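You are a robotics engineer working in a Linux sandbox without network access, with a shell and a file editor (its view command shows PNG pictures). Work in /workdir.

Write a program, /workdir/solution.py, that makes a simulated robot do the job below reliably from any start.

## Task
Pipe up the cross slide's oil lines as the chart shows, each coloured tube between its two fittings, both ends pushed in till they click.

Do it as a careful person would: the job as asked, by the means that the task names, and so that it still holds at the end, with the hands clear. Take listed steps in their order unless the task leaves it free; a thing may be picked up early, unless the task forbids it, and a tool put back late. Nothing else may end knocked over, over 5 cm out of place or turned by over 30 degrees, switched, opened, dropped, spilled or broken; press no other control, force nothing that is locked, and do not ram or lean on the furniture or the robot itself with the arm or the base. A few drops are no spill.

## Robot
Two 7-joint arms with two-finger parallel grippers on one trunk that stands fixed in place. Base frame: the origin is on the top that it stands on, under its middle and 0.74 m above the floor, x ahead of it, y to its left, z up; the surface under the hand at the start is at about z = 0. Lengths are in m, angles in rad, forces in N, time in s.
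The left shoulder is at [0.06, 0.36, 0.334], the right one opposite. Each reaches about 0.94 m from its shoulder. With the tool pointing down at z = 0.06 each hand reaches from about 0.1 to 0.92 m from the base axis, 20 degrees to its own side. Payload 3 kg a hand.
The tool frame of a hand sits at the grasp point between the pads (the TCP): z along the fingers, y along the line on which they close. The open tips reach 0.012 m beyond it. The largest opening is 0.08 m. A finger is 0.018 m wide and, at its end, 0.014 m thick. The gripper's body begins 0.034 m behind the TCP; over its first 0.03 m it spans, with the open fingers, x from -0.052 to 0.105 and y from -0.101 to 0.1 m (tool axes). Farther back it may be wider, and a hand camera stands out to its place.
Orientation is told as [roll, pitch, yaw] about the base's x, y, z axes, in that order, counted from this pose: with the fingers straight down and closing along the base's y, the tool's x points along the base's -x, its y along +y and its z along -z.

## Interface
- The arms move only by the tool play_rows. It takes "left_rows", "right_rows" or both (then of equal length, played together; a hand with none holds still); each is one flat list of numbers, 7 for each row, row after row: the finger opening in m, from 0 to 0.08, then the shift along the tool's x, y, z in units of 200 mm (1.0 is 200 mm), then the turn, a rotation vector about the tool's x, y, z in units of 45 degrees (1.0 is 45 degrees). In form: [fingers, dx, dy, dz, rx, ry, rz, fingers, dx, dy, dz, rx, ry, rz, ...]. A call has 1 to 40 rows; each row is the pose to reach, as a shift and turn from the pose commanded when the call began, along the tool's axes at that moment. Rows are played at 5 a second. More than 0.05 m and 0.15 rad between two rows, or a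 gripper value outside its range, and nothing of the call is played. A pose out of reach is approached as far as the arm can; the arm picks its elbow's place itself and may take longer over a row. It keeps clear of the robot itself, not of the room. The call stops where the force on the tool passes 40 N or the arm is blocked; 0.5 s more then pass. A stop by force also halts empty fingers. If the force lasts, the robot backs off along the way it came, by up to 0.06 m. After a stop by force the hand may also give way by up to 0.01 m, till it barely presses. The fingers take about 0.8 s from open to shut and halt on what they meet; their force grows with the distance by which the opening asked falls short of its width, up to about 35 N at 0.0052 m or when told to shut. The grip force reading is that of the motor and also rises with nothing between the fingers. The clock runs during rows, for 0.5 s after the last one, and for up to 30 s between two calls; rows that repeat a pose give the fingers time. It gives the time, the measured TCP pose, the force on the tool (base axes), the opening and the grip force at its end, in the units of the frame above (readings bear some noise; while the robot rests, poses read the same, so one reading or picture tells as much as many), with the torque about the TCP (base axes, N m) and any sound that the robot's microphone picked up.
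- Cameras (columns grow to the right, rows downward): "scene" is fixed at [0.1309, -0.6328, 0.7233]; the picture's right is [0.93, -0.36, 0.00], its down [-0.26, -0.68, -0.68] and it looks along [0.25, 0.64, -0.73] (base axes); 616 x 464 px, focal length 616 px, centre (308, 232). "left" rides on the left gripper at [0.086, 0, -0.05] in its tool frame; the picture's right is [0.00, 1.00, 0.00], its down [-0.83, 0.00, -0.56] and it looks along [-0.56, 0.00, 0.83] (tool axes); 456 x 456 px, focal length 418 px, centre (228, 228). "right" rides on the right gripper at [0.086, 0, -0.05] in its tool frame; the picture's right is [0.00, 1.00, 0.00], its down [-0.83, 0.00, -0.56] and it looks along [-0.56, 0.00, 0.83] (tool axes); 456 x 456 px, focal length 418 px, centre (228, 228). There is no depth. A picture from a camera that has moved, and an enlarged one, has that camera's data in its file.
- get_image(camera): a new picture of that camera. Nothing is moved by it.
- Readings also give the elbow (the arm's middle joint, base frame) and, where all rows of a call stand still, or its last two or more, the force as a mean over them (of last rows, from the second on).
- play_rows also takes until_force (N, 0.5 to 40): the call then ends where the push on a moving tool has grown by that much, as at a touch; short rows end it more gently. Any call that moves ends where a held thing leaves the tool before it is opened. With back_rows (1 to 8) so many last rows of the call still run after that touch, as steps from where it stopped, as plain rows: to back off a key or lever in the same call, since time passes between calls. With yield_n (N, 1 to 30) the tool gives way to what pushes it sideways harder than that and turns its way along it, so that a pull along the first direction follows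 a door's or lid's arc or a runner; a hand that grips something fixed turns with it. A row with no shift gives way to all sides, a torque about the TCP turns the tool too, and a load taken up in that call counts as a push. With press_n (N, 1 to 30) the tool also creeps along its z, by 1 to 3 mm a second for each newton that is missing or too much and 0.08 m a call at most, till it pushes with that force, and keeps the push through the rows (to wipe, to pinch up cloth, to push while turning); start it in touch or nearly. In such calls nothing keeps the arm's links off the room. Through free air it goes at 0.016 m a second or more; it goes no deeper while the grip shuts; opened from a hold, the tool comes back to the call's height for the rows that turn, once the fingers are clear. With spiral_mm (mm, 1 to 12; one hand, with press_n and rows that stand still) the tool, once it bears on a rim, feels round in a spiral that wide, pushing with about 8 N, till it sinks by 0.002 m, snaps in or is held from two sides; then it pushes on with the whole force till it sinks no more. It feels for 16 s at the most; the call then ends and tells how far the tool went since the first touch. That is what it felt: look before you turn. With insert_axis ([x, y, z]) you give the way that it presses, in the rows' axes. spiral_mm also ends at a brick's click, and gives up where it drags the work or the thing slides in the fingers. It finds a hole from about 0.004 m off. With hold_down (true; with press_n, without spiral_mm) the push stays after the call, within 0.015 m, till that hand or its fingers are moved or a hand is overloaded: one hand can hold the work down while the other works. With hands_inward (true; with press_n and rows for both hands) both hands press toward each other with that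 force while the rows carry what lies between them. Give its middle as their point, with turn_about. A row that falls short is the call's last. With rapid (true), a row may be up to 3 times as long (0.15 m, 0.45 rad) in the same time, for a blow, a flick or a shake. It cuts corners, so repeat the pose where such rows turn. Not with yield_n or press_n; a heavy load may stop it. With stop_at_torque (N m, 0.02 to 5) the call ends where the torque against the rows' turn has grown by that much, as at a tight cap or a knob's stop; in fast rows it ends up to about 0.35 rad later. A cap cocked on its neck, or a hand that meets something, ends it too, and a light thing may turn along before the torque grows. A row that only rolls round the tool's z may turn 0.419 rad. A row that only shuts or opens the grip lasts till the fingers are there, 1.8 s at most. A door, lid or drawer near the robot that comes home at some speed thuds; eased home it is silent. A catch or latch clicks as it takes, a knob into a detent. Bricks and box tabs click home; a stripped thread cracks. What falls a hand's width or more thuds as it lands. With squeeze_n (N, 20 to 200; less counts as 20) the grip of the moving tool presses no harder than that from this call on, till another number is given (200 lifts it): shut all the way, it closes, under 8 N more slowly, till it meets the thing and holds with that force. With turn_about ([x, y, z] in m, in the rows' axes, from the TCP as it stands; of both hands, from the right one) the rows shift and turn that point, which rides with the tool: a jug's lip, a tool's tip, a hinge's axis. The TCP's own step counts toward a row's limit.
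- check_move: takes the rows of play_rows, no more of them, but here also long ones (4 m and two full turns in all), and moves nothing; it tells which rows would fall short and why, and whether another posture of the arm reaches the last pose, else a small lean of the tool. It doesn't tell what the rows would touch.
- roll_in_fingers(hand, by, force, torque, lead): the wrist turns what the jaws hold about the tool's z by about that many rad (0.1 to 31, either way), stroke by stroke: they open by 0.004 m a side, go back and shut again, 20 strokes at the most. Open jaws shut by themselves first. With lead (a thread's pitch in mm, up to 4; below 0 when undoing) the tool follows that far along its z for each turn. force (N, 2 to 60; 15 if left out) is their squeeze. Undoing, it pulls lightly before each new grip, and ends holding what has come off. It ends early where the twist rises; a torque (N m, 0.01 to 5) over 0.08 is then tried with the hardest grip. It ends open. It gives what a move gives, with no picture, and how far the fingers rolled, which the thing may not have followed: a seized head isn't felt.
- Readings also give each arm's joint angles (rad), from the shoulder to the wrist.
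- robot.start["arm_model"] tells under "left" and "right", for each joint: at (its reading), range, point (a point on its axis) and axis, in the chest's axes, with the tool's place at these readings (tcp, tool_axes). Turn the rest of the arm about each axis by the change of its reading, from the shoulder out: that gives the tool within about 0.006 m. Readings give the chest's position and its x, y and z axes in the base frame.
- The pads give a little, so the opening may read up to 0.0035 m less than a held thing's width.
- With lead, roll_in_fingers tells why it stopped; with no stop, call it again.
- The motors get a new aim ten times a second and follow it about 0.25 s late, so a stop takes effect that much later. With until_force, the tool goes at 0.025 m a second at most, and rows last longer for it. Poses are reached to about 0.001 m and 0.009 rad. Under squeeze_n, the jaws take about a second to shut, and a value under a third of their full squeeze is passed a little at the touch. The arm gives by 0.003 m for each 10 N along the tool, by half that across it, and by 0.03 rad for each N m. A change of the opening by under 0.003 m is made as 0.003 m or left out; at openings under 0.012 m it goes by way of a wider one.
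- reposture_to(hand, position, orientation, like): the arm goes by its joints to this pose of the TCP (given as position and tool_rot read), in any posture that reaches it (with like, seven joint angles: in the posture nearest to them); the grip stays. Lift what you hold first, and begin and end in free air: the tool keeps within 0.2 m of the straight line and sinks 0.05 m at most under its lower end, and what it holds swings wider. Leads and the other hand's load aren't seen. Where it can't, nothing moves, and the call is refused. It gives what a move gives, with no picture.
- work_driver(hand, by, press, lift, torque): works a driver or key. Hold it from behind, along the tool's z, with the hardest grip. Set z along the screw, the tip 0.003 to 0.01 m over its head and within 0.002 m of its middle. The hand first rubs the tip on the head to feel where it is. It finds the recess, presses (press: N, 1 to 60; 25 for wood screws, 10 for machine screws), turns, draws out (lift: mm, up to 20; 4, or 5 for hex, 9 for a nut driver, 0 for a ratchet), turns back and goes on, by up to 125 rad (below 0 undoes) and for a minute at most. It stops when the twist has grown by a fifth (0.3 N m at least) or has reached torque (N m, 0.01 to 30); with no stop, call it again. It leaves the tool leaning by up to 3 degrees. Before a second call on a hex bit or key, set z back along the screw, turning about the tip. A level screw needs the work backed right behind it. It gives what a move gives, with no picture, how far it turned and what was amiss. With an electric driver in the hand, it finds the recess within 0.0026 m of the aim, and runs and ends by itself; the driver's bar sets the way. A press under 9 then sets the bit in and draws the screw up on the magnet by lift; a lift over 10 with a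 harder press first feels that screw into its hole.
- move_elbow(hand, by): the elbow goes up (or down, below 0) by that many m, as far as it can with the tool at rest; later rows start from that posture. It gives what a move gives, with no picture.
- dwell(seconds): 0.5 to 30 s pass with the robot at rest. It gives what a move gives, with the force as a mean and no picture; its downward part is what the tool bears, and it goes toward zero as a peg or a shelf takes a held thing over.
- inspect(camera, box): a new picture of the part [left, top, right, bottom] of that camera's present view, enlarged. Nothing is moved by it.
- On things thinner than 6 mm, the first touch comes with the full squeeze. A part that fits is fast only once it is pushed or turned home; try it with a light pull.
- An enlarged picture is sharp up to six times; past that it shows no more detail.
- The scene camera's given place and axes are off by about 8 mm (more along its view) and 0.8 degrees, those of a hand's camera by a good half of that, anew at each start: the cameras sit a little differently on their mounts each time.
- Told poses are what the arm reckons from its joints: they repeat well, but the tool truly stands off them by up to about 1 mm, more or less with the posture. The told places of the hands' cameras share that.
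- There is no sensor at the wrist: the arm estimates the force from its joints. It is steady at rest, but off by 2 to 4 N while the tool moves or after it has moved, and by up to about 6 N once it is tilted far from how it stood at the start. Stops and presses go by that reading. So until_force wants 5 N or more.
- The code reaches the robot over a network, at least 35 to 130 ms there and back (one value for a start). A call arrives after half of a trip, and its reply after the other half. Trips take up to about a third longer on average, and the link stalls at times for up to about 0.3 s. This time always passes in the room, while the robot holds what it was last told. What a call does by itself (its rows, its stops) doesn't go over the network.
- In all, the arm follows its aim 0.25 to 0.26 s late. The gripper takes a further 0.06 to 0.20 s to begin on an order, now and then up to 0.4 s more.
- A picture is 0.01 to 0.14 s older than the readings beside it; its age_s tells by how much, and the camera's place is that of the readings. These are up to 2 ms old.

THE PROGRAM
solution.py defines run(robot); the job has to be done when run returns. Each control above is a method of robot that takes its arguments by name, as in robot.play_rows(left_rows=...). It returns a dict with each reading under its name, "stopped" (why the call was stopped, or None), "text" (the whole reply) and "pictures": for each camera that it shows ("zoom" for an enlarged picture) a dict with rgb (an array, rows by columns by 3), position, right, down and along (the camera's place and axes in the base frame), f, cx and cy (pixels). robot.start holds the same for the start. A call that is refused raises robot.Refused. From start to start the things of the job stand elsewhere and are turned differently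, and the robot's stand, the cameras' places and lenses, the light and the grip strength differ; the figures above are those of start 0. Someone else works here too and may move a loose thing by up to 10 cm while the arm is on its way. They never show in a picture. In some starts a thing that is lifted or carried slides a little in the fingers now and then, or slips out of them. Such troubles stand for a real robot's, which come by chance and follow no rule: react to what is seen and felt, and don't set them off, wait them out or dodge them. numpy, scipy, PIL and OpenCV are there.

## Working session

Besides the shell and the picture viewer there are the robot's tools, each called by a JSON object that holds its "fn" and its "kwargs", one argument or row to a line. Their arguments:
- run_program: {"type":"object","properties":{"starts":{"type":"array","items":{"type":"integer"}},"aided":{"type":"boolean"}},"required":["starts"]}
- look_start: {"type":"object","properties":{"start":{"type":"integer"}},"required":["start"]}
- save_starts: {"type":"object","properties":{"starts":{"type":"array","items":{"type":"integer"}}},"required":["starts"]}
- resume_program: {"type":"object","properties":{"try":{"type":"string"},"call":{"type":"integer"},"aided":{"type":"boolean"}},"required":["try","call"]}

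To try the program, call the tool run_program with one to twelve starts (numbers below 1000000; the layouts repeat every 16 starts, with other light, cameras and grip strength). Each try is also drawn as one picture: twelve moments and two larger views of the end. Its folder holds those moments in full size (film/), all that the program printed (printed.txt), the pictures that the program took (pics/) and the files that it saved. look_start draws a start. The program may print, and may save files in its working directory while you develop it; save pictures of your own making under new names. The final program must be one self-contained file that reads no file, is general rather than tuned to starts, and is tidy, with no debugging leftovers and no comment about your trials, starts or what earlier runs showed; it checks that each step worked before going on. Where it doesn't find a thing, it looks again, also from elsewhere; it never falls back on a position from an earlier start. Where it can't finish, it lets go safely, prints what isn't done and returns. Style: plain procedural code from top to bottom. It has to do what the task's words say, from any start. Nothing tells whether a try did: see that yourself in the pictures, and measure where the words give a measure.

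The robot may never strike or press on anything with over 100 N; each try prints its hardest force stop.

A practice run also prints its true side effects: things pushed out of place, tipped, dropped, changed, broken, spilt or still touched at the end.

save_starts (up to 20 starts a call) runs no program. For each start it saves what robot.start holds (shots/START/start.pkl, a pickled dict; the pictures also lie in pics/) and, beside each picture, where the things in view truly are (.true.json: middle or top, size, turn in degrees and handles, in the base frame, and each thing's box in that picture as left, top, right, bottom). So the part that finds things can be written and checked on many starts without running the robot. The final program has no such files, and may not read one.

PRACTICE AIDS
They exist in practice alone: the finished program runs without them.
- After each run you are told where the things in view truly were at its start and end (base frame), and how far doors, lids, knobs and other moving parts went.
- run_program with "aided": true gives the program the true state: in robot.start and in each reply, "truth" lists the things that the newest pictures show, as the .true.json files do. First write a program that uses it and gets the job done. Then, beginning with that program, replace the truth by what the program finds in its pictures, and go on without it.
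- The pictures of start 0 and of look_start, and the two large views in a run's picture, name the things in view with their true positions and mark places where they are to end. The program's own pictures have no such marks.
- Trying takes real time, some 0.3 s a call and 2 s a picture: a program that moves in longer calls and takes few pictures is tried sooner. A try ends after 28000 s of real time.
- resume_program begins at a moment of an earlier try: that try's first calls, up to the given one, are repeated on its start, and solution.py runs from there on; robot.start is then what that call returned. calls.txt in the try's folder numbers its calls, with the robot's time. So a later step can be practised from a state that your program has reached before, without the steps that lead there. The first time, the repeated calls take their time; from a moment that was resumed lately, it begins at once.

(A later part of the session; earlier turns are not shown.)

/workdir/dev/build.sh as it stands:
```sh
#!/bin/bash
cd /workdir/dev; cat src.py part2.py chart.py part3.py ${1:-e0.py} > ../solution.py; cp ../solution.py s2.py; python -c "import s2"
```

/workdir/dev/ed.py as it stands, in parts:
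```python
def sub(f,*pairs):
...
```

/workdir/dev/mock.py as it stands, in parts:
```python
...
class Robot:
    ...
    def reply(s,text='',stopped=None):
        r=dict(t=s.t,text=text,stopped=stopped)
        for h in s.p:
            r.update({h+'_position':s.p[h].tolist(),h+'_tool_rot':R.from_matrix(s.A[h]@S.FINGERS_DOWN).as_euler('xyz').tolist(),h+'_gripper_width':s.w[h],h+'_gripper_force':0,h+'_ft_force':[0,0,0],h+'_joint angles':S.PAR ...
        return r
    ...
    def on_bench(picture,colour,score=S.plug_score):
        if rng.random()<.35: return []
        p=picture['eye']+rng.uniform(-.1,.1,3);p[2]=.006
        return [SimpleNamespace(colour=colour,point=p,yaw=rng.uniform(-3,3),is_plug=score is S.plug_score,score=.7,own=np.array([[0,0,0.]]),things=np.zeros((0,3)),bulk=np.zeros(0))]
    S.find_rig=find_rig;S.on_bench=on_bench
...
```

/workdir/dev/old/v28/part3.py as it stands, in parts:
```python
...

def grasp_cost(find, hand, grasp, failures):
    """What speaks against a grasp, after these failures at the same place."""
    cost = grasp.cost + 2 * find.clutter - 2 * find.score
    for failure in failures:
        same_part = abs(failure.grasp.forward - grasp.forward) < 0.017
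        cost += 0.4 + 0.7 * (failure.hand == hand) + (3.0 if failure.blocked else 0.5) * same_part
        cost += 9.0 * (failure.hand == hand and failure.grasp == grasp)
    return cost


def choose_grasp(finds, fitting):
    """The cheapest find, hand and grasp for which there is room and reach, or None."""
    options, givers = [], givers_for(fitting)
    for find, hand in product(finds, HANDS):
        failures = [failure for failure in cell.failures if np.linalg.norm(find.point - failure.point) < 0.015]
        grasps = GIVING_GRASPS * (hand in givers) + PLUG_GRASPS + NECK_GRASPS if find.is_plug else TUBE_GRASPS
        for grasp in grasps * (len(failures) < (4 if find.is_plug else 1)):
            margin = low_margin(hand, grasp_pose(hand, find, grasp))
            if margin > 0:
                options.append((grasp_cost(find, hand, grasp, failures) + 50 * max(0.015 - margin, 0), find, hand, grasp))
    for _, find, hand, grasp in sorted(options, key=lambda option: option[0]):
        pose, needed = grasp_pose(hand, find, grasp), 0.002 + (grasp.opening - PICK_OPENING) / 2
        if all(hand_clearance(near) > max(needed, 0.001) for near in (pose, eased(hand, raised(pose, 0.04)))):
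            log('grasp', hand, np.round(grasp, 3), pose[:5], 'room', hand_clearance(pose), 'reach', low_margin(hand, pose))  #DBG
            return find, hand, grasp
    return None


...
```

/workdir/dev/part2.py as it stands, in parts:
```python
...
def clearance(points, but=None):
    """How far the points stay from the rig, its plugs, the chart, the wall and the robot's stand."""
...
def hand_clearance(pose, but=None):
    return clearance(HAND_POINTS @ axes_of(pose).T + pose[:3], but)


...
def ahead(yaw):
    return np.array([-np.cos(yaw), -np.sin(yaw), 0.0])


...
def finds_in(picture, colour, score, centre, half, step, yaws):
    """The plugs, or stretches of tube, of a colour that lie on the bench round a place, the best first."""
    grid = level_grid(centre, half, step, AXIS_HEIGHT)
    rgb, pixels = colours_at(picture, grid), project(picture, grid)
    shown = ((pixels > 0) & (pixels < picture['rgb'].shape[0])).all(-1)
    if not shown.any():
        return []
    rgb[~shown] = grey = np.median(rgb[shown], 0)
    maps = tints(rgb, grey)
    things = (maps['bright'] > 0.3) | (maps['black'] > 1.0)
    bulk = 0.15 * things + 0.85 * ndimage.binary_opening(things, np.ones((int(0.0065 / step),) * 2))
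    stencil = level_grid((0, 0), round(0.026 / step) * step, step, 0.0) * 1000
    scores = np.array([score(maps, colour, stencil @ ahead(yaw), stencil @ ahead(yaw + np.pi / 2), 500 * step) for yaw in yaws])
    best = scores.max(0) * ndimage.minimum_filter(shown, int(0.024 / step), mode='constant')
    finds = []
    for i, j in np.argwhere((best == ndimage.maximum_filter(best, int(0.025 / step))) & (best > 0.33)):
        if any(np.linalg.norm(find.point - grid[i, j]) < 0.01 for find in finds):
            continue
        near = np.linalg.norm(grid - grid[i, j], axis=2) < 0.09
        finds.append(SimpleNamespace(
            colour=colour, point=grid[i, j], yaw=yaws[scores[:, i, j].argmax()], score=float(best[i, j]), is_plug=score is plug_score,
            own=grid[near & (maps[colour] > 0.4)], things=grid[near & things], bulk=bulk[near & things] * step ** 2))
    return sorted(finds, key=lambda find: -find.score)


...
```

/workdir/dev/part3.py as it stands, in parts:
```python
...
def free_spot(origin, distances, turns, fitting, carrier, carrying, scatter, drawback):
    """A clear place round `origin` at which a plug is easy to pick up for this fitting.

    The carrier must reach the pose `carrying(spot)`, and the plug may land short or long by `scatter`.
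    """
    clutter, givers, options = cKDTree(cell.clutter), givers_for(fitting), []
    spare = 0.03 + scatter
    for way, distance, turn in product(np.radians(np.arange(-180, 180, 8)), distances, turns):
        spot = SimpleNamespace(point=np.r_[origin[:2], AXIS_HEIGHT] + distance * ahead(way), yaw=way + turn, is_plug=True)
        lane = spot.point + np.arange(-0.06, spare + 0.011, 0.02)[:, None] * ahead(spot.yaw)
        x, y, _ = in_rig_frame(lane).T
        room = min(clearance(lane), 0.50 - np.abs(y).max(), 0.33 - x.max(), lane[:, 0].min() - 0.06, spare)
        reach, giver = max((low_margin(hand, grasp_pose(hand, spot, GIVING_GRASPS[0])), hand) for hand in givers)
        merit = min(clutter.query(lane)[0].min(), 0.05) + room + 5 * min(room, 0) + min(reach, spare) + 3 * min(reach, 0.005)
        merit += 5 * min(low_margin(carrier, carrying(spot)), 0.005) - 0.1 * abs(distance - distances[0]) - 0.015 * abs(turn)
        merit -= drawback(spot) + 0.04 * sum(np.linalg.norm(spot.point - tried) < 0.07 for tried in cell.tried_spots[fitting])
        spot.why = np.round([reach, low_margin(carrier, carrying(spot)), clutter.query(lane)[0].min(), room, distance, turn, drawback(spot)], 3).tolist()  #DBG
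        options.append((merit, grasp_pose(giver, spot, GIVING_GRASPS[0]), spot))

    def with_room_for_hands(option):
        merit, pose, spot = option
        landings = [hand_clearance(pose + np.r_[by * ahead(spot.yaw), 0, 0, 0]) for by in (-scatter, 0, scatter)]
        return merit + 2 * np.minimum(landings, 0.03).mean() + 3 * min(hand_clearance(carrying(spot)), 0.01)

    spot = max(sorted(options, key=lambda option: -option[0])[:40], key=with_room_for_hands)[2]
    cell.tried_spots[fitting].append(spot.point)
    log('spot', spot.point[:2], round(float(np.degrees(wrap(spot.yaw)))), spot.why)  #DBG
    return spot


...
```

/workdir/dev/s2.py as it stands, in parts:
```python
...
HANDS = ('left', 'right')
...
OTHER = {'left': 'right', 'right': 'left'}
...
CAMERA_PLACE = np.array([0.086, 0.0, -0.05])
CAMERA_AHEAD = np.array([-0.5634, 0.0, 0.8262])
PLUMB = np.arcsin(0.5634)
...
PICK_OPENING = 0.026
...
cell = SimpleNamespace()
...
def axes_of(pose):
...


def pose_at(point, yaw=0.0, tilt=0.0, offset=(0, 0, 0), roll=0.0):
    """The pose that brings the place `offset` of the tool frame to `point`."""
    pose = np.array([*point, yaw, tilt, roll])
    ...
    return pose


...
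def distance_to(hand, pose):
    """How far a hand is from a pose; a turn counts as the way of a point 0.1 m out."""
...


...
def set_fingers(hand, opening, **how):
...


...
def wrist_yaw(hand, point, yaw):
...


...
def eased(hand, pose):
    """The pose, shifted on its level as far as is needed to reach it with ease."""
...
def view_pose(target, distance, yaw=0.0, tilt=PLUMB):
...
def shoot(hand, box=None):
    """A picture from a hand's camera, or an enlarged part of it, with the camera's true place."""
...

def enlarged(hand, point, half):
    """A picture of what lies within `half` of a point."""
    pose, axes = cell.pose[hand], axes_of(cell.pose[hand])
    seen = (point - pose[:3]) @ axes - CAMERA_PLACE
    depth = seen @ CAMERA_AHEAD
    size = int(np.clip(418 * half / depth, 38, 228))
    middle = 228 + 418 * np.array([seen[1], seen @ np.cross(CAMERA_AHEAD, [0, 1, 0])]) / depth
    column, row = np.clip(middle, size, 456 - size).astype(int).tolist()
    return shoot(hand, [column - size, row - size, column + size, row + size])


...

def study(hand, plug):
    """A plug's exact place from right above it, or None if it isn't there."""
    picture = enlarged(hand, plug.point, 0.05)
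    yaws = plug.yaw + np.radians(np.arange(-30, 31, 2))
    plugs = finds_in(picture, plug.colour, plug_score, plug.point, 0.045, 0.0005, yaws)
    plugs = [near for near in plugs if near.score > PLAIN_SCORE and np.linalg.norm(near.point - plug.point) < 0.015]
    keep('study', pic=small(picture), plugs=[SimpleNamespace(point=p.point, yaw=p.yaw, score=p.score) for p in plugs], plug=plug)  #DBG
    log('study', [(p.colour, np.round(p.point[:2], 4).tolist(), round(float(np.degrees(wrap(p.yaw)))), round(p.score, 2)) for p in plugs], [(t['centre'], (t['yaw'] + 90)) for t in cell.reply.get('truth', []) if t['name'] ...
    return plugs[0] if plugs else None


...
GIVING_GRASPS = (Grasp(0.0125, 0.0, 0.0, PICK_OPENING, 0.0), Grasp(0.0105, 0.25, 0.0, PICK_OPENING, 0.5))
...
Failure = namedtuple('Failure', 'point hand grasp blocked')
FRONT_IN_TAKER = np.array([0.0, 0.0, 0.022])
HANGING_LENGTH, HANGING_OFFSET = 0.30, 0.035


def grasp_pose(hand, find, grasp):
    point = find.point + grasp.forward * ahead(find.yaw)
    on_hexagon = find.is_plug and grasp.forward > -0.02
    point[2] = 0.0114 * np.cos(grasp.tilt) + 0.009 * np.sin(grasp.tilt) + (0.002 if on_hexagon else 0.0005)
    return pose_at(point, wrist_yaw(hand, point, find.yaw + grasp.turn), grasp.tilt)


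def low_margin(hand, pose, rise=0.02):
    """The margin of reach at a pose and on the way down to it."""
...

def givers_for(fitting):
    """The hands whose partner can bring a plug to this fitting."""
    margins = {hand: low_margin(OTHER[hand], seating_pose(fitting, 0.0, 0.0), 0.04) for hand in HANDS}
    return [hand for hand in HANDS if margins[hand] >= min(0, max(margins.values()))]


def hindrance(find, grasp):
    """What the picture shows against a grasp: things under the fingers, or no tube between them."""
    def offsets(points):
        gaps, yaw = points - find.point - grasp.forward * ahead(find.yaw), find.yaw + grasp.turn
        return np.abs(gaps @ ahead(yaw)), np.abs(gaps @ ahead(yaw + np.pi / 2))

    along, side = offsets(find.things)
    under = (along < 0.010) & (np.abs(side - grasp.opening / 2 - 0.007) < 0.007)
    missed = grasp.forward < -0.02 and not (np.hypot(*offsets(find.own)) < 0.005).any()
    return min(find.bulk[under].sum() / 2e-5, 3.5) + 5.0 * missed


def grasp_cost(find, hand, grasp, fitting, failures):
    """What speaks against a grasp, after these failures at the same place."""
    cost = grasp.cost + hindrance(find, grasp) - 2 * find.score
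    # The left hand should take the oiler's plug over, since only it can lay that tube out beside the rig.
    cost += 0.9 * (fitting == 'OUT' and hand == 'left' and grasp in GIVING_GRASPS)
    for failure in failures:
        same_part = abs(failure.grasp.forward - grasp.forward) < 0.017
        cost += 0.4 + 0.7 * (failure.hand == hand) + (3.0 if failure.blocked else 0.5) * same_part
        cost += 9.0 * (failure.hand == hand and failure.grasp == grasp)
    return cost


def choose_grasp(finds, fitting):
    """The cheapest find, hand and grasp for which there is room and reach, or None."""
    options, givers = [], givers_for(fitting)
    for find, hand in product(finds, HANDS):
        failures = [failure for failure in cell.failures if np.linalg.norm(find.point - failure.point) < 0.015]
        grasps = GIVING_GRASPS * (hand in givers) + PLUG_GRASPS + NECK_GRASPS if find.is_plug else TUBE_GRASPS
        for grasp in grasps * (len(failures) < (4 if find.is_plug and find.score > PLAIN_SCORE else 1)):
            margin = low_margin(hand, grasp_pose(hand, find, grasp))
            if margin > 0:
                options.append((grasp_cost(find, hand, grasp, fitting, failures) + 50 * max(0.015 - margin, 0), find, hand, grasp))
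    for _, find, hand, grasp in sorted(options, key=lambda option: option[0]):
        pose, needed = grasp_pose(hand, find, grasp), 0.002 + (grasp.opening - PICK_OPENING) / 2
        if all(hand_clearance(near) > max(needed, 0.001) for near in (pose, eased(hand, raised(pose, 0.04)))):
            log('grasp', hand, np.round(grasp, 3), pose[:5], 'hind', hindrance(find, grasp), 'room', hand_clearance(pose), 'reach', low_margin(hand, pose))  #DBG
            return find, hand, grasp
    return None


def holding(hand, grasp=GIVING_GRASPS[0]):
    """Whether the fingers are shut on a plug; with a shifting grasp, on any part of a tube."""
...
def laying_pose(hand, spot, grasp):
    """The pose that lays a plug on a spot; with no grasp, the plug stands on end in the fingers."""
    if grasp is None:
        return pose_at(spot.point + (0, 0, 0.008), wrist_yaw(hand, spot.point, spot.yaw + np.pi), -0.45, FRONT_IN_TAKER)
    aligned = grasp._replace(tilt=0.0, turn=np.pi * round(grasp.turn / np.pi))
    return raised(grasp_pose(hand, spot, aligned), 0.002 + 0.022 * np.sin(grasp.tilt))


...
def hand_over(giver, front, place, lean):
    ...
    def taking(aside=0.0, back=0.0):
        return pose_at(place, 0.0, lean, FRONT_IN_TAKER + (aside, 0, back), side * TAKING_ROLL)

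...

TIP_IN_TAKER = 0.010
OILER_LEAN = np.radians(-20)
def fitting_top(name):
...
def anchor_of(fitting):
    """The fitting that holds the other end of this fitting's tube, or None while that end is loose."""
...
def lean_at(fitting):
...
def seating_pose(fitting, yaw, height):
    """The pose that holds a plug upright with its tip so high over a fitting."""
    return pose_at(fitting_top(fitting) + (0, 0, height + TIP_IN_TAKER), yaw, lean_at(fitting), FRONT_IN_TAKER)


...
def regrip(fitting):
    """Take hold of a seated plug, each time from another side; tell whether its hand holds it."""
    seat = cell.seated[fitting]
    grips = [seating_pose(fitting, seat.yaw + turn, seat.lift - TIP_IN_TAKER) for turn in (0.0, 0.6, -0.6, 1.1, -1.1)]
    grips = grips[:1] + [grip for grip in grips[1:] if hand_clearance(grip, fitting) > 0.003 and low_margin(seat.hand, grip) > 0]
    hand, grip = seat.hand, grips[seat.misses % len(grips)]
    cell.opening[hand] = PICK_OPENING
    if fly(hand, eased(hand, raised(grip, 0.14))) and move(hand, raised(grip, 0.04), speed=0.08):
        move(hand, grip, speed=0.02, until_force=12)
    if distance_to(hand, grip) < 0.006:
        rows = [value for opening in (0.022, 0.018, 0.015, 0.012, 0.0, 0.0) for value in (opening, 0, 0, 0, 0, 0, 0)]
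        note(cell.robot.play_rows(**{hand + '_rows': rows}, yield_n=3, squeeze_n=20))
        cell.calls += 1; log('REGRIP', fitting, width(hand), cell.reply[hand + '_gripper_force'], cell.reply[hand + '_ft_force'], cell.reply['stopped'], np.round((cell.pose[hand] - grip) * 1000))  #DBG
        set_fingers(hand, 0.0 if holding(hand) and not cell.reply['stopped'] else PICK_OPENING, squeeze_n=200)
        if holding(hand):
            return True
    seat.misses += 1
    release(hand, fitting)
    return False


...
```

```bash
cd /workdir/dev; cat ed.py; cat > p7.py <<'P'
from ed import sub
sub('part2.py',
'''            own=grid[near & (maps[colour] > 0.4)], things=grid[near & things], bulk=bulk[near & things] * step ** 2))''',
'''            own=grid[near & (maps[colour] > 0.4)], things=grid[near & things],
            bulk=bulk[near & things] * step ** 2, bright=bright[near & things] * step ** 2))''',
'''    things = (maps['bright'] > 0.3) | (maps['black'] > 1.0)
''','''    bright = maps['bright'] > 0.3
    things = bright | (maps['black'] > 1.0)
''')
sub('part3.py',
('def enlarged(hand','def study('),
'''def seen_from(pose, point):
    """The pixel at which the camera of a hand in this pose shows a point, and the point's depth."""
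    seen = (point - pose[:3]) @ axes_of(pose) - CAMERA_PLACE
    depth = seen @ CAMERA_AHEAD
    return 228 + 418 * np.array([seen[1], seen @ np.cross(CAMERA_AHEAD, [0, 1, 0])]) / depth, depth


def enlarged(hand, point, half):
    """A picture of what lies within `half` of a point."""
    middle, depth = seen_from(cell.pose[hand], point)
    size = int(np.clip(418 * half / depth, 38, 228))
    column, row = np.clip(middle, size, 456 - size).astype(int).tolist()
    return shoot(hand, [column - size, row - size, column + size, row + size])


def hover(hand, point):
    """Bring the camera over a point on the bench, as low and as plumb as there is room for."""
    def merit(view):
        off_middle = np.abs(seen_from(view, point)[0] - 228).max()
        return min(hand_clearance(view), 0.03) - 0.0003 * max(off_middle - 130, 0)

    views = [eased(hand, view_pose(point, height, 0.0, tilt)) for tilt in (PLUMB, 0.3, 0.0) for height in (0.24, 0.30, 0.36, 0.42)]
    cell.opening[hand] = 0.08
    fly(hand, max(views, key=merit))


''',
('def givers_for(','def grasp_cost('),
'''def givers_for(fitting):
    """The hands whose partner can bring a plug to this fitting."""
    margins = {hand: low_margin(OTHER[hand], seating_pose(fitting, 0.0, 0.0), 0.04) for hand in HANDS}
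    givers = [hand for hand in HANDS if margins[hand] >= min(0, max(margins.values()))]
    # The left hand should take the oiler's plug over, since only it can lay that tube out beside the rig.
    return ['right'] if fitting == 'OUT' and 'right' in givers and not anchor_of(fitting) else givers


def hindrance(find, grasp):
    """What the picture shows against a grasp: things under the fingers, another tube between them, or none."""
    def offsets(points):
        gaps, yaw = points - find.point - grasp.forward * ahead(find.yaw), find.yaw + grasp.turn
        return np.abs(gaps @ ahead(yaw)), np.abs(gaps @ ahead(yaw + np.pi / 2))

    along, side = offsets(find.things)
    under = (along < 0.010) & (np.abs(side - grasp.opening / 2 - 0.007) < 0.007)
    caught = (along < 0.010) & (np.abs(side - 0.011) < 0.0025) & (grasp in GIVING_GRASPS)
    missed = grasp.forward < -0.02 and not (np.hypot(*offsets(find.own)) < 0.005).any()
    return min((find.bulk[under].sum() + find.bright[caught].sum()) / 2e-5, 3.5) + 5.0 * missed


''',
'def grasp_cost(find, hand, grasp, fitting, failures):','def grasp_cost(find, hand, grasp, failures):',
'''    # The left hand should take the oiler's plug over, since only it can lay that tube out beside the rig.
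    cost += 0.9 * (fitting == 'OUT' and hand == 'left' and grasp in GIVING_GRASPS)
''','',
'grasp_cost(find, hand, grasp, fitting, failures) + 50','grasp_cost(find, hand, grasp, failures) + 50',
'FRONT_IN_TAKER = np.array([0.0, 0.0, 0.022])\n','',
'''def grasp_pose(hand, find, grasp):''','''def front_in_taker(lean=0.0):
    """The place of the hexagon's front in the hand that has taken it over; a leaning hand keeps farther from the giver."""
    return np.array([0.0, 0.0, 0.022 + 0.006 * abs(lean)])


def grasp_pose(hand, find, grasp):''',
'-0.45, FRONT_IN_TAKER)','-0.45, front_in_taker())',
'lean, FRONT_IN_TAKER + (aside','lean, front_in_taker(lean) + (aside',
'''    return pose_at(fitting_top(fitting) + (0, 0, height + TIP_IN_TAKER), yaw, lean_at(fitting), FRONT_IN_TAKER)''',
'''    lean = lean_at(fitting)
    return pose_at(fitting_top(fitting) + (0, 0, height + STEM_LENGTH), yaw, lean, front_in_taker(lean))''',
'''        set_fingers(hand, 0.0 if holding(hand) and not cell.reply['stopped'] else PICK_OPENING, squeeze_n=200)
''','''        square = not cell.reply['stopped'] and distance_to(hand, grip) < 0.005
        set_fingers(hand, 0.0 if square and holding(hand) else PICK_OPENING, squeeze_n=200)
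''')
s=open('part3.py').read().replace('TIP_IN_TAKER','STEM_LENGTH');open('part3.py','w').write(s)
P
python p7.py && bash build.sh && sed -i 's/bulk=np.zeros(0))/bulk=np.zeros(0),bright=np.zeros(0))/' mock.py && python - <<'P'
import s2 as S, numpy as np
S.log=lambda *a:None
S.cell.seated={};S.cell.opening={}
for rig in ([0.27,0.1,0,0],[0.32,0.05,0,0]):
  S.cell.rig=np.array(rig)
  for hand in S.HANDS:
    bad=[]
    def fly(h,v): S.cell.v=v
    S.fly=fly
    for x in np.arange(0.1,0.7,0.04):
        for y in np.arange(-0.55,0.62,0.04):
            p=np.array([x,y,0.006])
            if S.clearance(p[None])<0.015: continue
            if max(S.low_margin(hand,S.pose_at(p+d*S.ahead(yaw),S.wrist_yaw(hand,p,yaw),0.7)) for yaw in np.arange(0,6.3,0.8) for d in (0,-0.055))<0: continue
            S.hover(hand,p); px,d=S.seen_from(S.cell.v,p); off=np.abs(px-228).max()
            if off>160 or S.hand_clearance(S.cell.v)<0.01: bad.append((round(x,2).item(),round(y,2).item(),int(off),round(S.hand_clearance(S.cell.v),3).item()))
    print(rig,hand,len(bad),bad)
P
```

```text
def sub(f,*pairs):
    s=open(f).read()
    for a,b in zip(pairs[::2],pairs[1::2]):
        if isinstance(a,tuple):
            i=s.index(a[0]);j=s.index(a[1],i+1) if a[1] else len(s);s=s[:i]+b+s[j:]
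        else:
            assert s.count(a)==1,(s.count(a),a);s=s.replace(a,b)
    open(f,'w').write(s)
[0.27, 0.1, 0, 0] left 0 []
[0.27, 0.1, 0, 0] right 0 []
[0.32, 0.05, 0, 0] left 0 []
[0.32, 0.05, 0, 0] right 0 []
```

```bash
cd /workdir/dev; sed -i 's/merit -= drawback(spot) + 0.04 \* sum/merit -= drawback(spot) + 0.06 * sum/' part3.py; bash build.sh; (timeout 500 python mock.py ../solution.py 1 2 > /tmp/m1.txt 2>&1 &) ; timeout 500 python mock.py ../solution.py 4 5 2>&1 | tail -20 | rev | cut -c1-150 | rev; sleep 15; tail -20 /tmp/m1.txt | rev | cut -c1-150 | rev
```

```text
bash: rev: command not found
bash: rev: command not found
bash: rev: command not found
bash: rev: command not found
```

```bash
cd /workdir/dev; (timeout 500 python mock.py ../solution.py 1 2 > /tmp/m1.txt 2>&1 &) ; timeout 500 python mock.py ../solution.py 4 5 > /tmp/m2.txt 2>&1; sleep 15; cat /tmp/m1.txt /tmp/m2.txt | awk '{print substr($0, length($0)-150)}'
```

```text
38 g2-1477 g2-1511 g2+1582 gGIB-1621 gGIB-1635 gGIB-1704 gGIB-1742 gGIB-1755 gGIB-1775 gGIB-1812 gGIB-1878 gGIB+1936 check; All six lines are piped up.
29.806230068206787
2123 bSCREW+2183 gGIB-2207 gGIB-2235 gGIB-2295 gGIB-2332 gGIB-2366 gGIB-2392 gGIB-2421 gGIB-2455 gGIB-2488 gGIB+2544 check; All six lines are piped up.
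40.352418661117554
36 g2+1298 gGIB-1338 gGIB-1372 gGIB+1434 y1+1519 yWAY+1571 check SCREW:0.50/3.0; homeSCREW check IN:0.50/3.0; homeIN check; All six lines are piped up.
22.243473052978516
3.0; homeSTOP check OUT:0.50/3.0 WAY:0.50/3.0; homeOUT homeWAY check GIB:0.50/3.0; homeGIB check IN:0.50/3.0; homeIN check; All six lines are piped up.
19.1232271194458
```

```bash
cd /workdir; wc -l solution.py; ls dev; ls runs | tail -15
```

```text
1299 solution.py
att.py
build.sh
chart.py
data.py
e0.py
e1.py
e2.py
e3.py
e4.py
e5.py
e6.py
ed.py
er.py
geo.py
kin.py
land.py
ld.py
lg.sh
lib0.py
m.png
mkres.py
mock.py
mont.py
o0.png
o1.png
old
p1.py
p2.py
p3.py
p4.py
p5.py
p6.py
p7.py
part2.py
part3.py
r1.py
r2.py
r3.py
r4.py
s2.py
scenes0.png
scenes1.png
scenes2.png
scenes3.png
seat.py
seat2.py
src.py
t1.py
t10.py
t11.py
t12.py
t13.py
t14.py
t15.py
t16.py
t17.py
t18.py
t19.py
t2.py
t20.py
t21.py
t22.py
t23.py
t24.py
t25.py
t26.py
t27.py
t28.py
t29.py
t3.py
t30.py
t31.py
t32.py
t4.py
t5.py
t6.py
t7.py
t8.py
t9.py
v.py
v2.py
v3.py
030_start60
030_start62
030_start63
031_start64
031_start66
031_start68
031_start69
031_start70
031_start71
031_start72
031_start73
031_start75
031_start77
031_start78
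031_start79
```

```bash
cd /workdir; sed -n 1,420p solution.py
```

```text
"""Pipe up the cross slide's oil lines as the chart shows."""
from collections import namedtuple
from contextlib import suppress
from itertools import product
from types import SimpleNamespace

import cv2
import numpy as np
from scipy import ndimage
from scipy.optimize import least_squares, linear_sum_assignment
from scipy.spatial import cKDTree
from scipy.spatial.transform import Rotation
import pickle, time  #DBG
def log(*a):  #DBG
    with open('log.txt', 'a') as f:  #DBG
        print(f'[{cell.calls} {cell.reply.get("t", 0):.0f}]', *[np.round(x, 4).tolist() if isinstance(x, (np.ndarray, float, np.floating)) else x for x in a], file=f)  #DBG
def keep(tag, **data):  #DBG
    with open('data.pkl', 'ab') as f:  #DBG
        pickle.dump(dict(data, tag=tag, call=cell.calls), f)  #DBG
def snap(tag):  #DBG
    r = cell.robot.get_image(camera='scene'); cell.calls += 1; log('scene', tag, [t['centre'] for t in r.get('truth', []) if t['name'] == cell.colour + ' tube end'], cell.pose[cell.busy or 'left'][:4])  #DBG
def small(p):  #DBG
    return dict(p, rgb=p['rgb'].astype(np.uint8))  #DBG

HANDS = ('left', 'right')
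SIDE = {'left': 1, 'right': -1}
OTHER = {'left': 'right', 'right': 'left'}

# The hand: its camera in the tool frame, and the tilt at which that looks straight down.
FINGERS_DOWN = np.diag([-1.0, 1.0, -1.0])
CAMERA_PLACE = np.array([0.086, 0.0, -0.05])
CAMERA_AHEAD = np.array([-0.5634, 0.0, 0.8262])
PLUMB = np.arcsin(0.5634)
PARKED_JOINTS = [-0.19, -0.12, -0.24, 2.06, -0.26, 1.76, -0.39]
PICK_OPENING = 0.026

# The tops of the fittings, from the foot of the manifold's middle.
FITTINGS = {
    'OUT': (0.108, 0.135, 0.040),
    'GIB': (0.112, 0.029, 0.048), 'NUT': (0.112, -0.055, 0.048), 'STOP': (0.112, -0.139, 0.048),
    'WAY': (0.175, -0.013, 0.048), 'SCREW': (0.175, -0.097, 0.048),
    'IN': (0.0, 0.10, 0.034), '1': (0.0, 0.06, 0.034), '2': (0.0, 0.02, 0.034),
    '3': (0.0, -0.02, 0.034), '4': (0.0, -0.06, 0.034), '5': (0.0, -0.10, 0.034),
}

cell = SimpleNamespace()


# ---------------------------------------------------------------- moving
# A pose is [x, y, z, yaw, tilt, roll]. The tilt is about the line on which the fingers close;
# the roll takes that line out of the level.

def axes_of(pose):
    return Rotation.from_euler('ZXY', pose[[3, 5, 4]]).as_matrix() @ FINGERS_DOWN


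def pose_at(point, yaw=0.0, tilt=0.0, offset=(0, 0, 0), roll=0.0):
    """The pose that brings the place `offset` of the tool frame to `point`."""
    pose = np.array([*point, yaw, tilt, roll])
    pose[:3] -= axes_of(pose) @ offset
    return pose


def raised(pose, by):
    return pose + [0, 0, by, 0, 0, 0]


def wrap(angle, about=0.0):
    return about + (angle - about + np.pi) % (2 * np.pi) - np.pi


def note(reply):
    """Take the readings of a reply over."""
    cell.reply = reply
    for hand in HANDS:
        turn = Rotation.from_euler('xyz', reply[hand + '_tool_rot'])
        yaw, roll, tilt = turn.as_euler('ZXY')
        cell.pose[hand] = np.array([*reply[hand + '_position'], wrap(yaw, cell.pose[hand][3]), tilt, roll])
    if 'heard: pop' in reply.get('text', ''):
        cell.popped = True


def rows_for(hand, poses):
    here, axes = cell.pose[hand], axes_of(cell.pose[hand])
    rows = []
    for pose in poses:
        turn = Rotation.from_matrix(axes.T @ axes_of(pose)).as_rotvec()
        rows += [cell.opening[hand], *((pose[:3] - here[:3]) @ axes / 0.2), *(turn / (np.pi / 4))]
    return {hand + '_rows': [float(value) for value in rows]}


def path_through(poses, speed):
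    """Steps along a chain of poses that start and end gently."""
    poses = np.array(poses)
    legs = np.diff(poses, axis=0)
    steps = np.maximum(np.linalg.norm(legs[:, :3], axis=1) / (speed / 5), np.linalg.norm(legs[:, 3:], axis=1) / 0.13)
    marks = np.r_[0, np.cumsum(steps + 1e-6)]
    count = int(np.ceil(marks[-1])) + 2
    pace = np.minimum(np.minimum(np.arange(1, count + 1), np.arange(count, 0, -1)), 3)
    done = np.cumsum(pace) / pace.sum() * marks[-1]
    return list(np.transpose([np.interp(done, marks, column) for column in poses.T]))


def distance_to(hand, pose):
    """How far a hand is from a pose; a turn counts as the way of a point 0.1 m out."""
    gap = cell.pose[hand] - pose
    return np.linalg.norm(np.r_[gap[:3], 0.1 * wrap(gap[3:])])


def move(hand, *poses, speed=0.22, **stops):
    """Move a hand through the poses; tell whether it arrived."""
    path = path_through([cell.pose[hand], *poses], speed)
    rows = 40 if np.ptp(path, axis=0)[3:].sum() < 3 else 22
    for first in range(0, len(path), rows):
        part = path[first:first + rows]
        note(cell.robot.play_rows(**rows_for(hand, part), **stops))
        cell.calls += 1  #DBG
        cell.pose[hand][3] = wrap(cell.pose[hand][3], min(part, key=lambda pose: distance_to(hand, pose))[3])
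        if cell.reply['stopped'] or distance_to(hand, part[-1]) > 0.01:
            break
    miss = cell.pose[hand] - poses[-1]  #DBG
    log(hand, 'to', poses[-1][:5], 'miss', np.round(miss * 1000).astype(int).tolist(), 'q', np.round(cell.reply[hand + '_joint angles'], 2), 'F', np.round(cell.reply[hand + '_ft_force'], 1), 'w', cell.reply[hand + '_gripper_width'], (cell.reply['stopped'] or '')[:90], [l for l in cell.reply['text'].split('\n') if not l.startswith(('left_', 'right_', 'chest', 't:', 'truth', 'stopped')) and 'joints allow' not in l] or '')  #DBG
    return not cell.reply['stopped'] and distance_to(hand, poses[-1]) < 0.01


def set_fingers(hand, opening, **how):
    cell.opening[hand] = opening
    note(cell.robot.play_rows(**{hand + '_rows': [opening, 0, 0, 0, 0, 0, 0] * 3}, **how))
    cell.calls += 1  #DBG
    log(hand, 'fingers', opening, width(hand), cell.reply[hand + '_gripper_force'], cell.reply[hand + '_ft_force'])  #DBG


def shut(hand):
    """Shut the fingers, at first gently; open them again if one of them bears on something fixed."""
    set_fingers(hand, 0.0, squeeze_n=20)
    free = not cell.reply['stopped'] and np.linalg.norm(cell.reply[hand + '_ft_force']) < 20
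    set_fingers(hand, 0.0 if free else PICK_OPENING, squeeze_n=200)


def width(hand):
    return cell.reply[hand + '_gripper_width']


def shoulder(hand):
    return np.array([0.06, 0.36 * SIDE[hand], 0.334])


def wrist_middle(hand, point):
    """The yaw at which the last joint is in the middle of its range."""
    away = point[:3] - shoulder(hand)
    return np.arctan2(away[1], away[0]) - SIDE[hand] * np.pi / 4


def wrist_yaw(hand, point, yaw):
    return wrap(yaw, wrist_middle(hand, point))


def stretch(hand, pose):
    """The distance from the shoulder to the wrist."""
    along = axes_of(pose)[:, 2]
    back = shoulder(hand) - pose[:3] + 0.21 * along
    return np.hypot(back @ along, np.linalg.norm(np.cross(back, along)) - 0.088)


def from_other_arm(hand, pose):
    """The level way from the other arm's shoulder to the wrist."""
    return (pose[:3] - 0.21 * axes_of(pose)[:, 2] - shoulder(OTHER[hand]))[:2]


def reach_margin(hand, pose):
    """How far a pose lies inside what the arm reaches in its usual posture."""
    span, twist = stretch(hand, pose), abs(pose[3] - wrist_middle(hand, pose))
    return min(span - 0.205, 0.70 - span, 0.1 * (2.65 - twist), np.linalg.norm(from_other_arm(hand, pose)) - 0.25)


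def eased(hand, pose):
    """The pose, shifted on its level as far as is needed to reach it with ease."""
    pose = pose.copy()
    for _ in range(60):
        span, away = stretch(hand, pose), from_other_arm(hand, pose)
        if not 0.225 < span < 0.68:
            away = (pose[:2] - shoulder(hand)[:2]) * np.sign(0.45 - span)
        elif np.linalg.norm(away) > 0.27:
            break
        pose[:2] += 0.004 * away / np.linalg.norm(away)
    return pose


def way_through(hand, poses):
    """The way along a chain of poses, bent where it would be out of reach."""
    chain, way = [cell.pose[hand], *poses], []
    for start, end in zip(chain, chain[1:]):
        count = 2 + int(np.linalg.norm((end - start) * [10, 10, 10, 2, 2, 2]))
        way += [eased(hand, start + (end - start) * step / count) for step in range(1, count + 1)]
    return way[:-1] + [poses[-1]]


def travel(hand, *poses, speed=0.22):
    return move(hand, *way_through(hand, poses), speed=speed)


def reachable(hand, poses):
    text = cell.robot.check_move(**rows_for(hand, poses[-40:]))['text']
    cell.calls += 1  #DBG
    if 'fall short' in text: log('UNREACHABLE', len(poses), text[:200])  #DBG
    return 'fall short' not in text


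def fly(hand, pose):
    """Take an empty hand to a pose over the top of everything, once the other is out of its way."""
    def arrives():
        cell.busy, cell.opening[hand], here = hand, opening, cell.pose[hand]
        return travel(hand, *(raised(end, max(0.27 - end[2], 0.0)) for end in (here, pose)), pose)

    opening = cell.opening[hand]
    if cell.busy == OTHER[hand]:
        park(OTHER[hand])
    if arrives():
        return True
    park(hand)
    return arrives()


def park(hand):
    """Take a hand out of the way, and bring its arm back to the usual posture."""
    here, home = cell.pose[hand], pose_at((0.40, 0.58 * SIDE[hand], 0.38), 0, PLUMB)
    cell.opening[hand] = 0.08 if here[2] > 0.2 else cell.opening[hand]
    arrived = travel(hand, raised(here, max(0.33 - here[2], 0.0)), home)
    if not arrived or np.abs(np.subtract(cell.reply[hand + '_joint angles'], PARKED_JOINTS)).max() > 0.6:
        with suppress(cell.robot.Refused):
            note(cell.robot.reposture_to(hand=hand, position=home[:3].tolist(), orientation=[0.0, PLUMB, 0.0], like=PARKED_JOINTS))
        cell.calls += 1  #DBG
        cell.pose[hand][3] = wrap(cell.pose[hand][3])
        log(hand, 'repostured', np.round(cell.reply[hand + '_joint angles'], 2), cell.pose[hand], cell.reply['stopped'])  #DBG
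    cell.opening[hand] = 0.08
    if cell.busy == hand:
        cell.busy = None


# ---------------------------------------------------------------- pictures

def view_pose(target, distance, yaw=0.0, tilt=PLUMB):
    return pose_at(target, yaw, tilt, CAMERA_PLACE + distance * CAMERA_AHEAD)


def remounted(picture, error):
    axes = picture['axes']
    return dict(picture, eye=picture['eye'] + axes @ error[:3], axes=axes @ Rotation.from_rotvec(error[3:]).as_matrix())


def shoot(hand, box=None):
    """A picture from a hand's camera, or an enlarged part of it, with the camera's true place."""
    if box is None:
        raw = cell.robot.get_image(camera=hand)['pictures'][hand]
    else:
        raw = cell.robot.inspect(camera=hand, box=box)['pictures']['zoom']
    cell.calls += 1  #DBG
    picture = dict(rgb=np.asarray(raw['rgb'], np.float32), eye=np.array(raw['position']), f=raw['f'], hand=hand,
                   axes=np.c_[raw['right'], raw['down'], raw['along']], middle=np.array([raw['cx'], raw['cy']]))
    return remounted(picture, cell.mount[hand])


def project(picture, points):
    seen = (points - picture['eye']) @ picture['axes']
    return picture['middle'] + picture['f'] * seen[..., :2] / seen[..., 2:]


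def on_level(picture, pixels, z):
    """Where the rays through these pixels meet the height z."""
    rays = np.c_[(pixels - picture['middle']) / picture['f'], np.ones(len(pixels))] @ picture['axes'].T
    return picture['eye'] + rays * (z - picture['eye'][2]) / rays[:, 2:]


def colours_at(picture, points):
    pixels = (project(picture, points) - 0.5).astype(np.float32)
    return cv2.remap(picture['rgb'], pixels, None, cv2.INTER_LINEAR, borderMode=cv2.BORDER_REPLICATE)


def level_grid(centre, half, step, z):
    span = np.arange(-half, half + step / 2, step)
    return np.stack(np.broadcast_arrays(centre[0] + span[:, None], centre[1] + span, z), -1)


def ramp(value, zero, one):
    return np.clip((value - zero) / (one - zero), 0, 1).astype(np.float32)


# ---------------------------------------------------------------- the rig

def placed(points, rig):
    """Points of the rig in the base frame; rig is [x, y, z, yaw]."""
    return Rotation.from_rotvec([0, 0, rig[3]]).apply(points) + rig[:3]


def bores_in(picture):
    """The pixels at the middles of holes in brass."""
    rgb = cv2.GaussianBlur(picture['rgb'], (0, 0), 0.6)
    rgb *= np.median(rgb.mean(2)) / np.median(rgb.reshape(-1, 3), 0)
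    yellow = rgb[..., :2].min(2) - rgb[..., 2]
    brass = (yellow > 0.25 * (rgb[..., 0] + 10)) & (yellow > 18) & (rgb[..., 1] > 0.55 * rgb[..., 0])
    holes, count = ndimage.label(ndimage.binary_fill_holes(brass) & ~brass)
    sizes = np.bincount(holes.ravel())
    labels = [label for label in range(1, count + 1) if 10 <= sizes[label] <= 900]
    return np.reshape(ndimage.center_of_mass(holes, holes, labels), (-1, 2))[:, ::-1] + 0.5


def match_rig(picture, bores, yaws):
    """The place of the rig that explains most of the bores, and pairs of fitting and pixel."""
    model = np.array(list(FITTINGS.values()))
    spots = np.array([on_level(picture, bores, z)[:, :2] for z in model[:, 2]])
    best = (0.0, None, [])
    for yaw in yaws:
        origins = spots - placed(model, [0, 0, 0, yaw])[:, None, :2]
        for origin in origins.reshape(-1, 2):
            gaps = np.linalg.norm(origins - origin, axis=2)
            score = ramp(gaps.min(1), 0.01, 0).sum()
            if score > best[0]:
                pairs = [(model[i], bores[gaps[i].argmin()]) for i in np.flatnonzero(gaps.min(1) < 0.007)]
                best = (score, np.array([*origin, 0, yaw]), pairs)
    return best[1:]


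def find_rig():
    """Find the rig, and from its bores how each camera truly sits on its hand."""
    rig = None
    for hand, x, y in (('left', 0.38, 0.08), ('right', 0.38, -0.12), ('left', 0.46, 0.28), ('right', 0.28, 0.0)):
        fly(hand, view_pose((x, y, 0), 0.50))
        picture = shoot(hand)
        guess, pairs = match_rig(picture, bores_in(picture), np.radians(np.arange(-30, 31, 2)))
        if len(pairs) >= 7:
            rig = guess
            break
    if rig is None:
        return False
    views = []
    for hand in HANDS:
        for distance, yaw, tilt in ((0.38, 0.0, PLUMB), (0.36, 0.9, 0.45), (0.27, 0.0, 0.1), (0.36, -0.9, 0.45)):
            fly(hand, view_pose(placed((0.07, 0, 0.04), rig), distance, yaw * SIDE[hand], tilt))
            picture = shoot(hand)
            guess, pairs = match_rig(picture, bores_in(picture), rig[3] + np.radians([-2, -1, 0, 1, 2]))
            if len(pairs) >= 4 and np.linalg.norm(guess[:2] - rig[:2]) < 0.03:
                views.append((picture, *map(np.array, zip(*pairs))))

    def misfit(unknown):
        errors = dict(zip(HANDS, unknown[4:].reshape(2, 6)))
        gaps = [project(remounted(picture, errors[picture['hand']]), placed(tops, unknown[:4])) - pixels
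                for picture, tops, pixels in views]
        return np.r_[np.concatenate(gaps).ravel(), unknown[2] / 0.0002, unknown[4:] / np.tile([0.004] * 3 + [0.008] * 3, 2)]

    if any(sum(view[0]['hand'] == hand for view in views) < 2 for hand in HANDS):
        return False
    fit = least_squares(misfit, np.r_[rig, np.zeros(12)], loss='soft_l1', x_scale=0.001)
    cell.rig, cell.mount = fit.x[:4], dict(zip(HANDS, fit.x[4:].reshape(2, 6)))
    log('rig', cell.rig, 'mount', np.round(fit.x[4:] * 1000, 1), [len(v[1]) for v in views], 'rms', float(np.sqrt(np.mean(fit.fun[:-13] ** 2))))  #DBG
    keep('rig', rig=cell.rig, mount=cell.mount, views=[(dict(v[0], rgb=v[0]['rgb'].astype(np.uint8)), *v[1:]) for v in views])  #DBG
    return True


def begin(robot):
    cell.robot = robot
    cell.calls = 0  #DBG
    cell.pose = {hand: np.zeros(6) for hand in HANDS}
    cell.opening = {hand: 0.08 for hand in HANDS}
    cell.mount = {hand: np.zeros(6) for hand in HANDS}
    cell.busy, cell.popped, cell.seated, cell.failures = None, False, {}, []
    cell.tried_spots = {name: [] for name in FITTINGS}
    cell.covered = set()
    cell.clutter = np.zeros((1, 3))
    note(robot.start)


# ---------------------------------------------------------------- room for the hand

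# The hand as boxes in its tool frame: x from and to, half of y, z from and to.
HAND_BOXES = (
    (-0.009, 0.009, 0.027, -0.015, 0.010), (-0.010, 0.010, 0.040, -0.036, -0.015),
    (-0.021, 0.021, 0.102, -0.065, -0.036), (-0.031, 0.031, 0.102, -0.125, -0.065),
    (-0.052, -0.020, 0.020, -0.083, -0.048), (0.075, 0.109, 0.013, -0.084, -0.051),
    (0.030, 0.088, 0.008, -0.100, -0.072), (-0.050, 0.050, 0.050, -0.200, -0.113),
    (-0.090, 0.090, 0.090, -0.260, -0.180),
)
HAND_POINTS = np.concatenate([
    np.stack(np.meshgrid(*(np.linspace(a, b, int((b - a) / 0.01) + 2) for a, b in ((x0, x1), (-y, y), (z0, z1)))), -1).reshape(-1, 3)
    for x0, x1, y, z0, z1 in HAND_BOXES])

# Upright solids: middle x and y, half sizes in x and y, a radius round that, and the top.
RIG_SOLIDS = (
    (-0.007, 0.0, 0.019, 0.122, 0.0, 0.026), (0.0, 0.0, 0.012, 0.146, 0.0, 0.008),
    (0.145, -0.055, 0.058, 0.118, 0.0, 0.042), (0.155, -0.180, 0.012, 0.012, 0.0, 0.033),
    (0.136, 0.134, 0.054, 0.034, 0.0, 0.032), (0.156, 0.135, 0.0, 0.0, 0.030, 0.094),
    (0.156, 0.135, 0.0, 0.0, 0.013, 0.123), (0.15, 0.80, 0.25, 0.20, 0.0, 0.05), (0.96, 0.0, 0.5, 2.0, 0.0, 2.0),
)
ROBOT_SOLIDS = ((0.0, 0.0, 0.0, 0.0, 0.06, 0.6), (0.06, 0.36, 0.0, 0.0, 0.096, 0.4), (0.06, -0.36, 0.0, 0.0, 0.096, 0.4))
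CHART_LEAN = np.radians(35)


def solid_distance(points, solids):
    nearest = np.full(len(points), np.inf)
    for x, y, half_x, half_y, radius, top in solids:
        beyond = np.abs(points[:, :2] - (x, y)) - (half_x, half_y)
        sideways = np.linalg.norm(np.maximum(beyond, 0), axis=1) + np.minimum(beyond.max(1), 0) - radius
        nearest = np.minimum(nearest, np.maximum(sideways, points[:, 2] - top))
    return nearest


def in_rig_frame(points):
    return Rotation.from_rotvec([0, 0, -cell.rig[3]]).apply(points - cell.rig[:3])


def clearance(points, but=None):
    """How far the points stay from the rig, its plugs, the chart, the wall and the robot's stand."""
    local = in_rig_frame(points)
    fittings = [(x, y, 0, 0, 0.009, z + 0.03 * (name in cell.seated)) for name, (x, y, z) in FITTINGS.items() if name != but]
    to_chart = (0.205 - local[:, 0]) * np.cos(CHART_LEAN) + local[:, 2] * np.sin(CHART_LEAN)
    to_chart = np.maximum.reduce([to_chart, local[:, 2] - 0.27, np.abs(local[:, 1] + 0.04) - 0.28])
    return min(solid_distance(local, [*RIG_SOLIDS, *fittings]).min(), solid_distance(points, ROBOT_SOLIDS).min(), to_chart.min())


def hand_clearance(pose, but=None):
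    return clearance(HAND_POINTS @ axes_of(pose).T + pose[:3], but)
```

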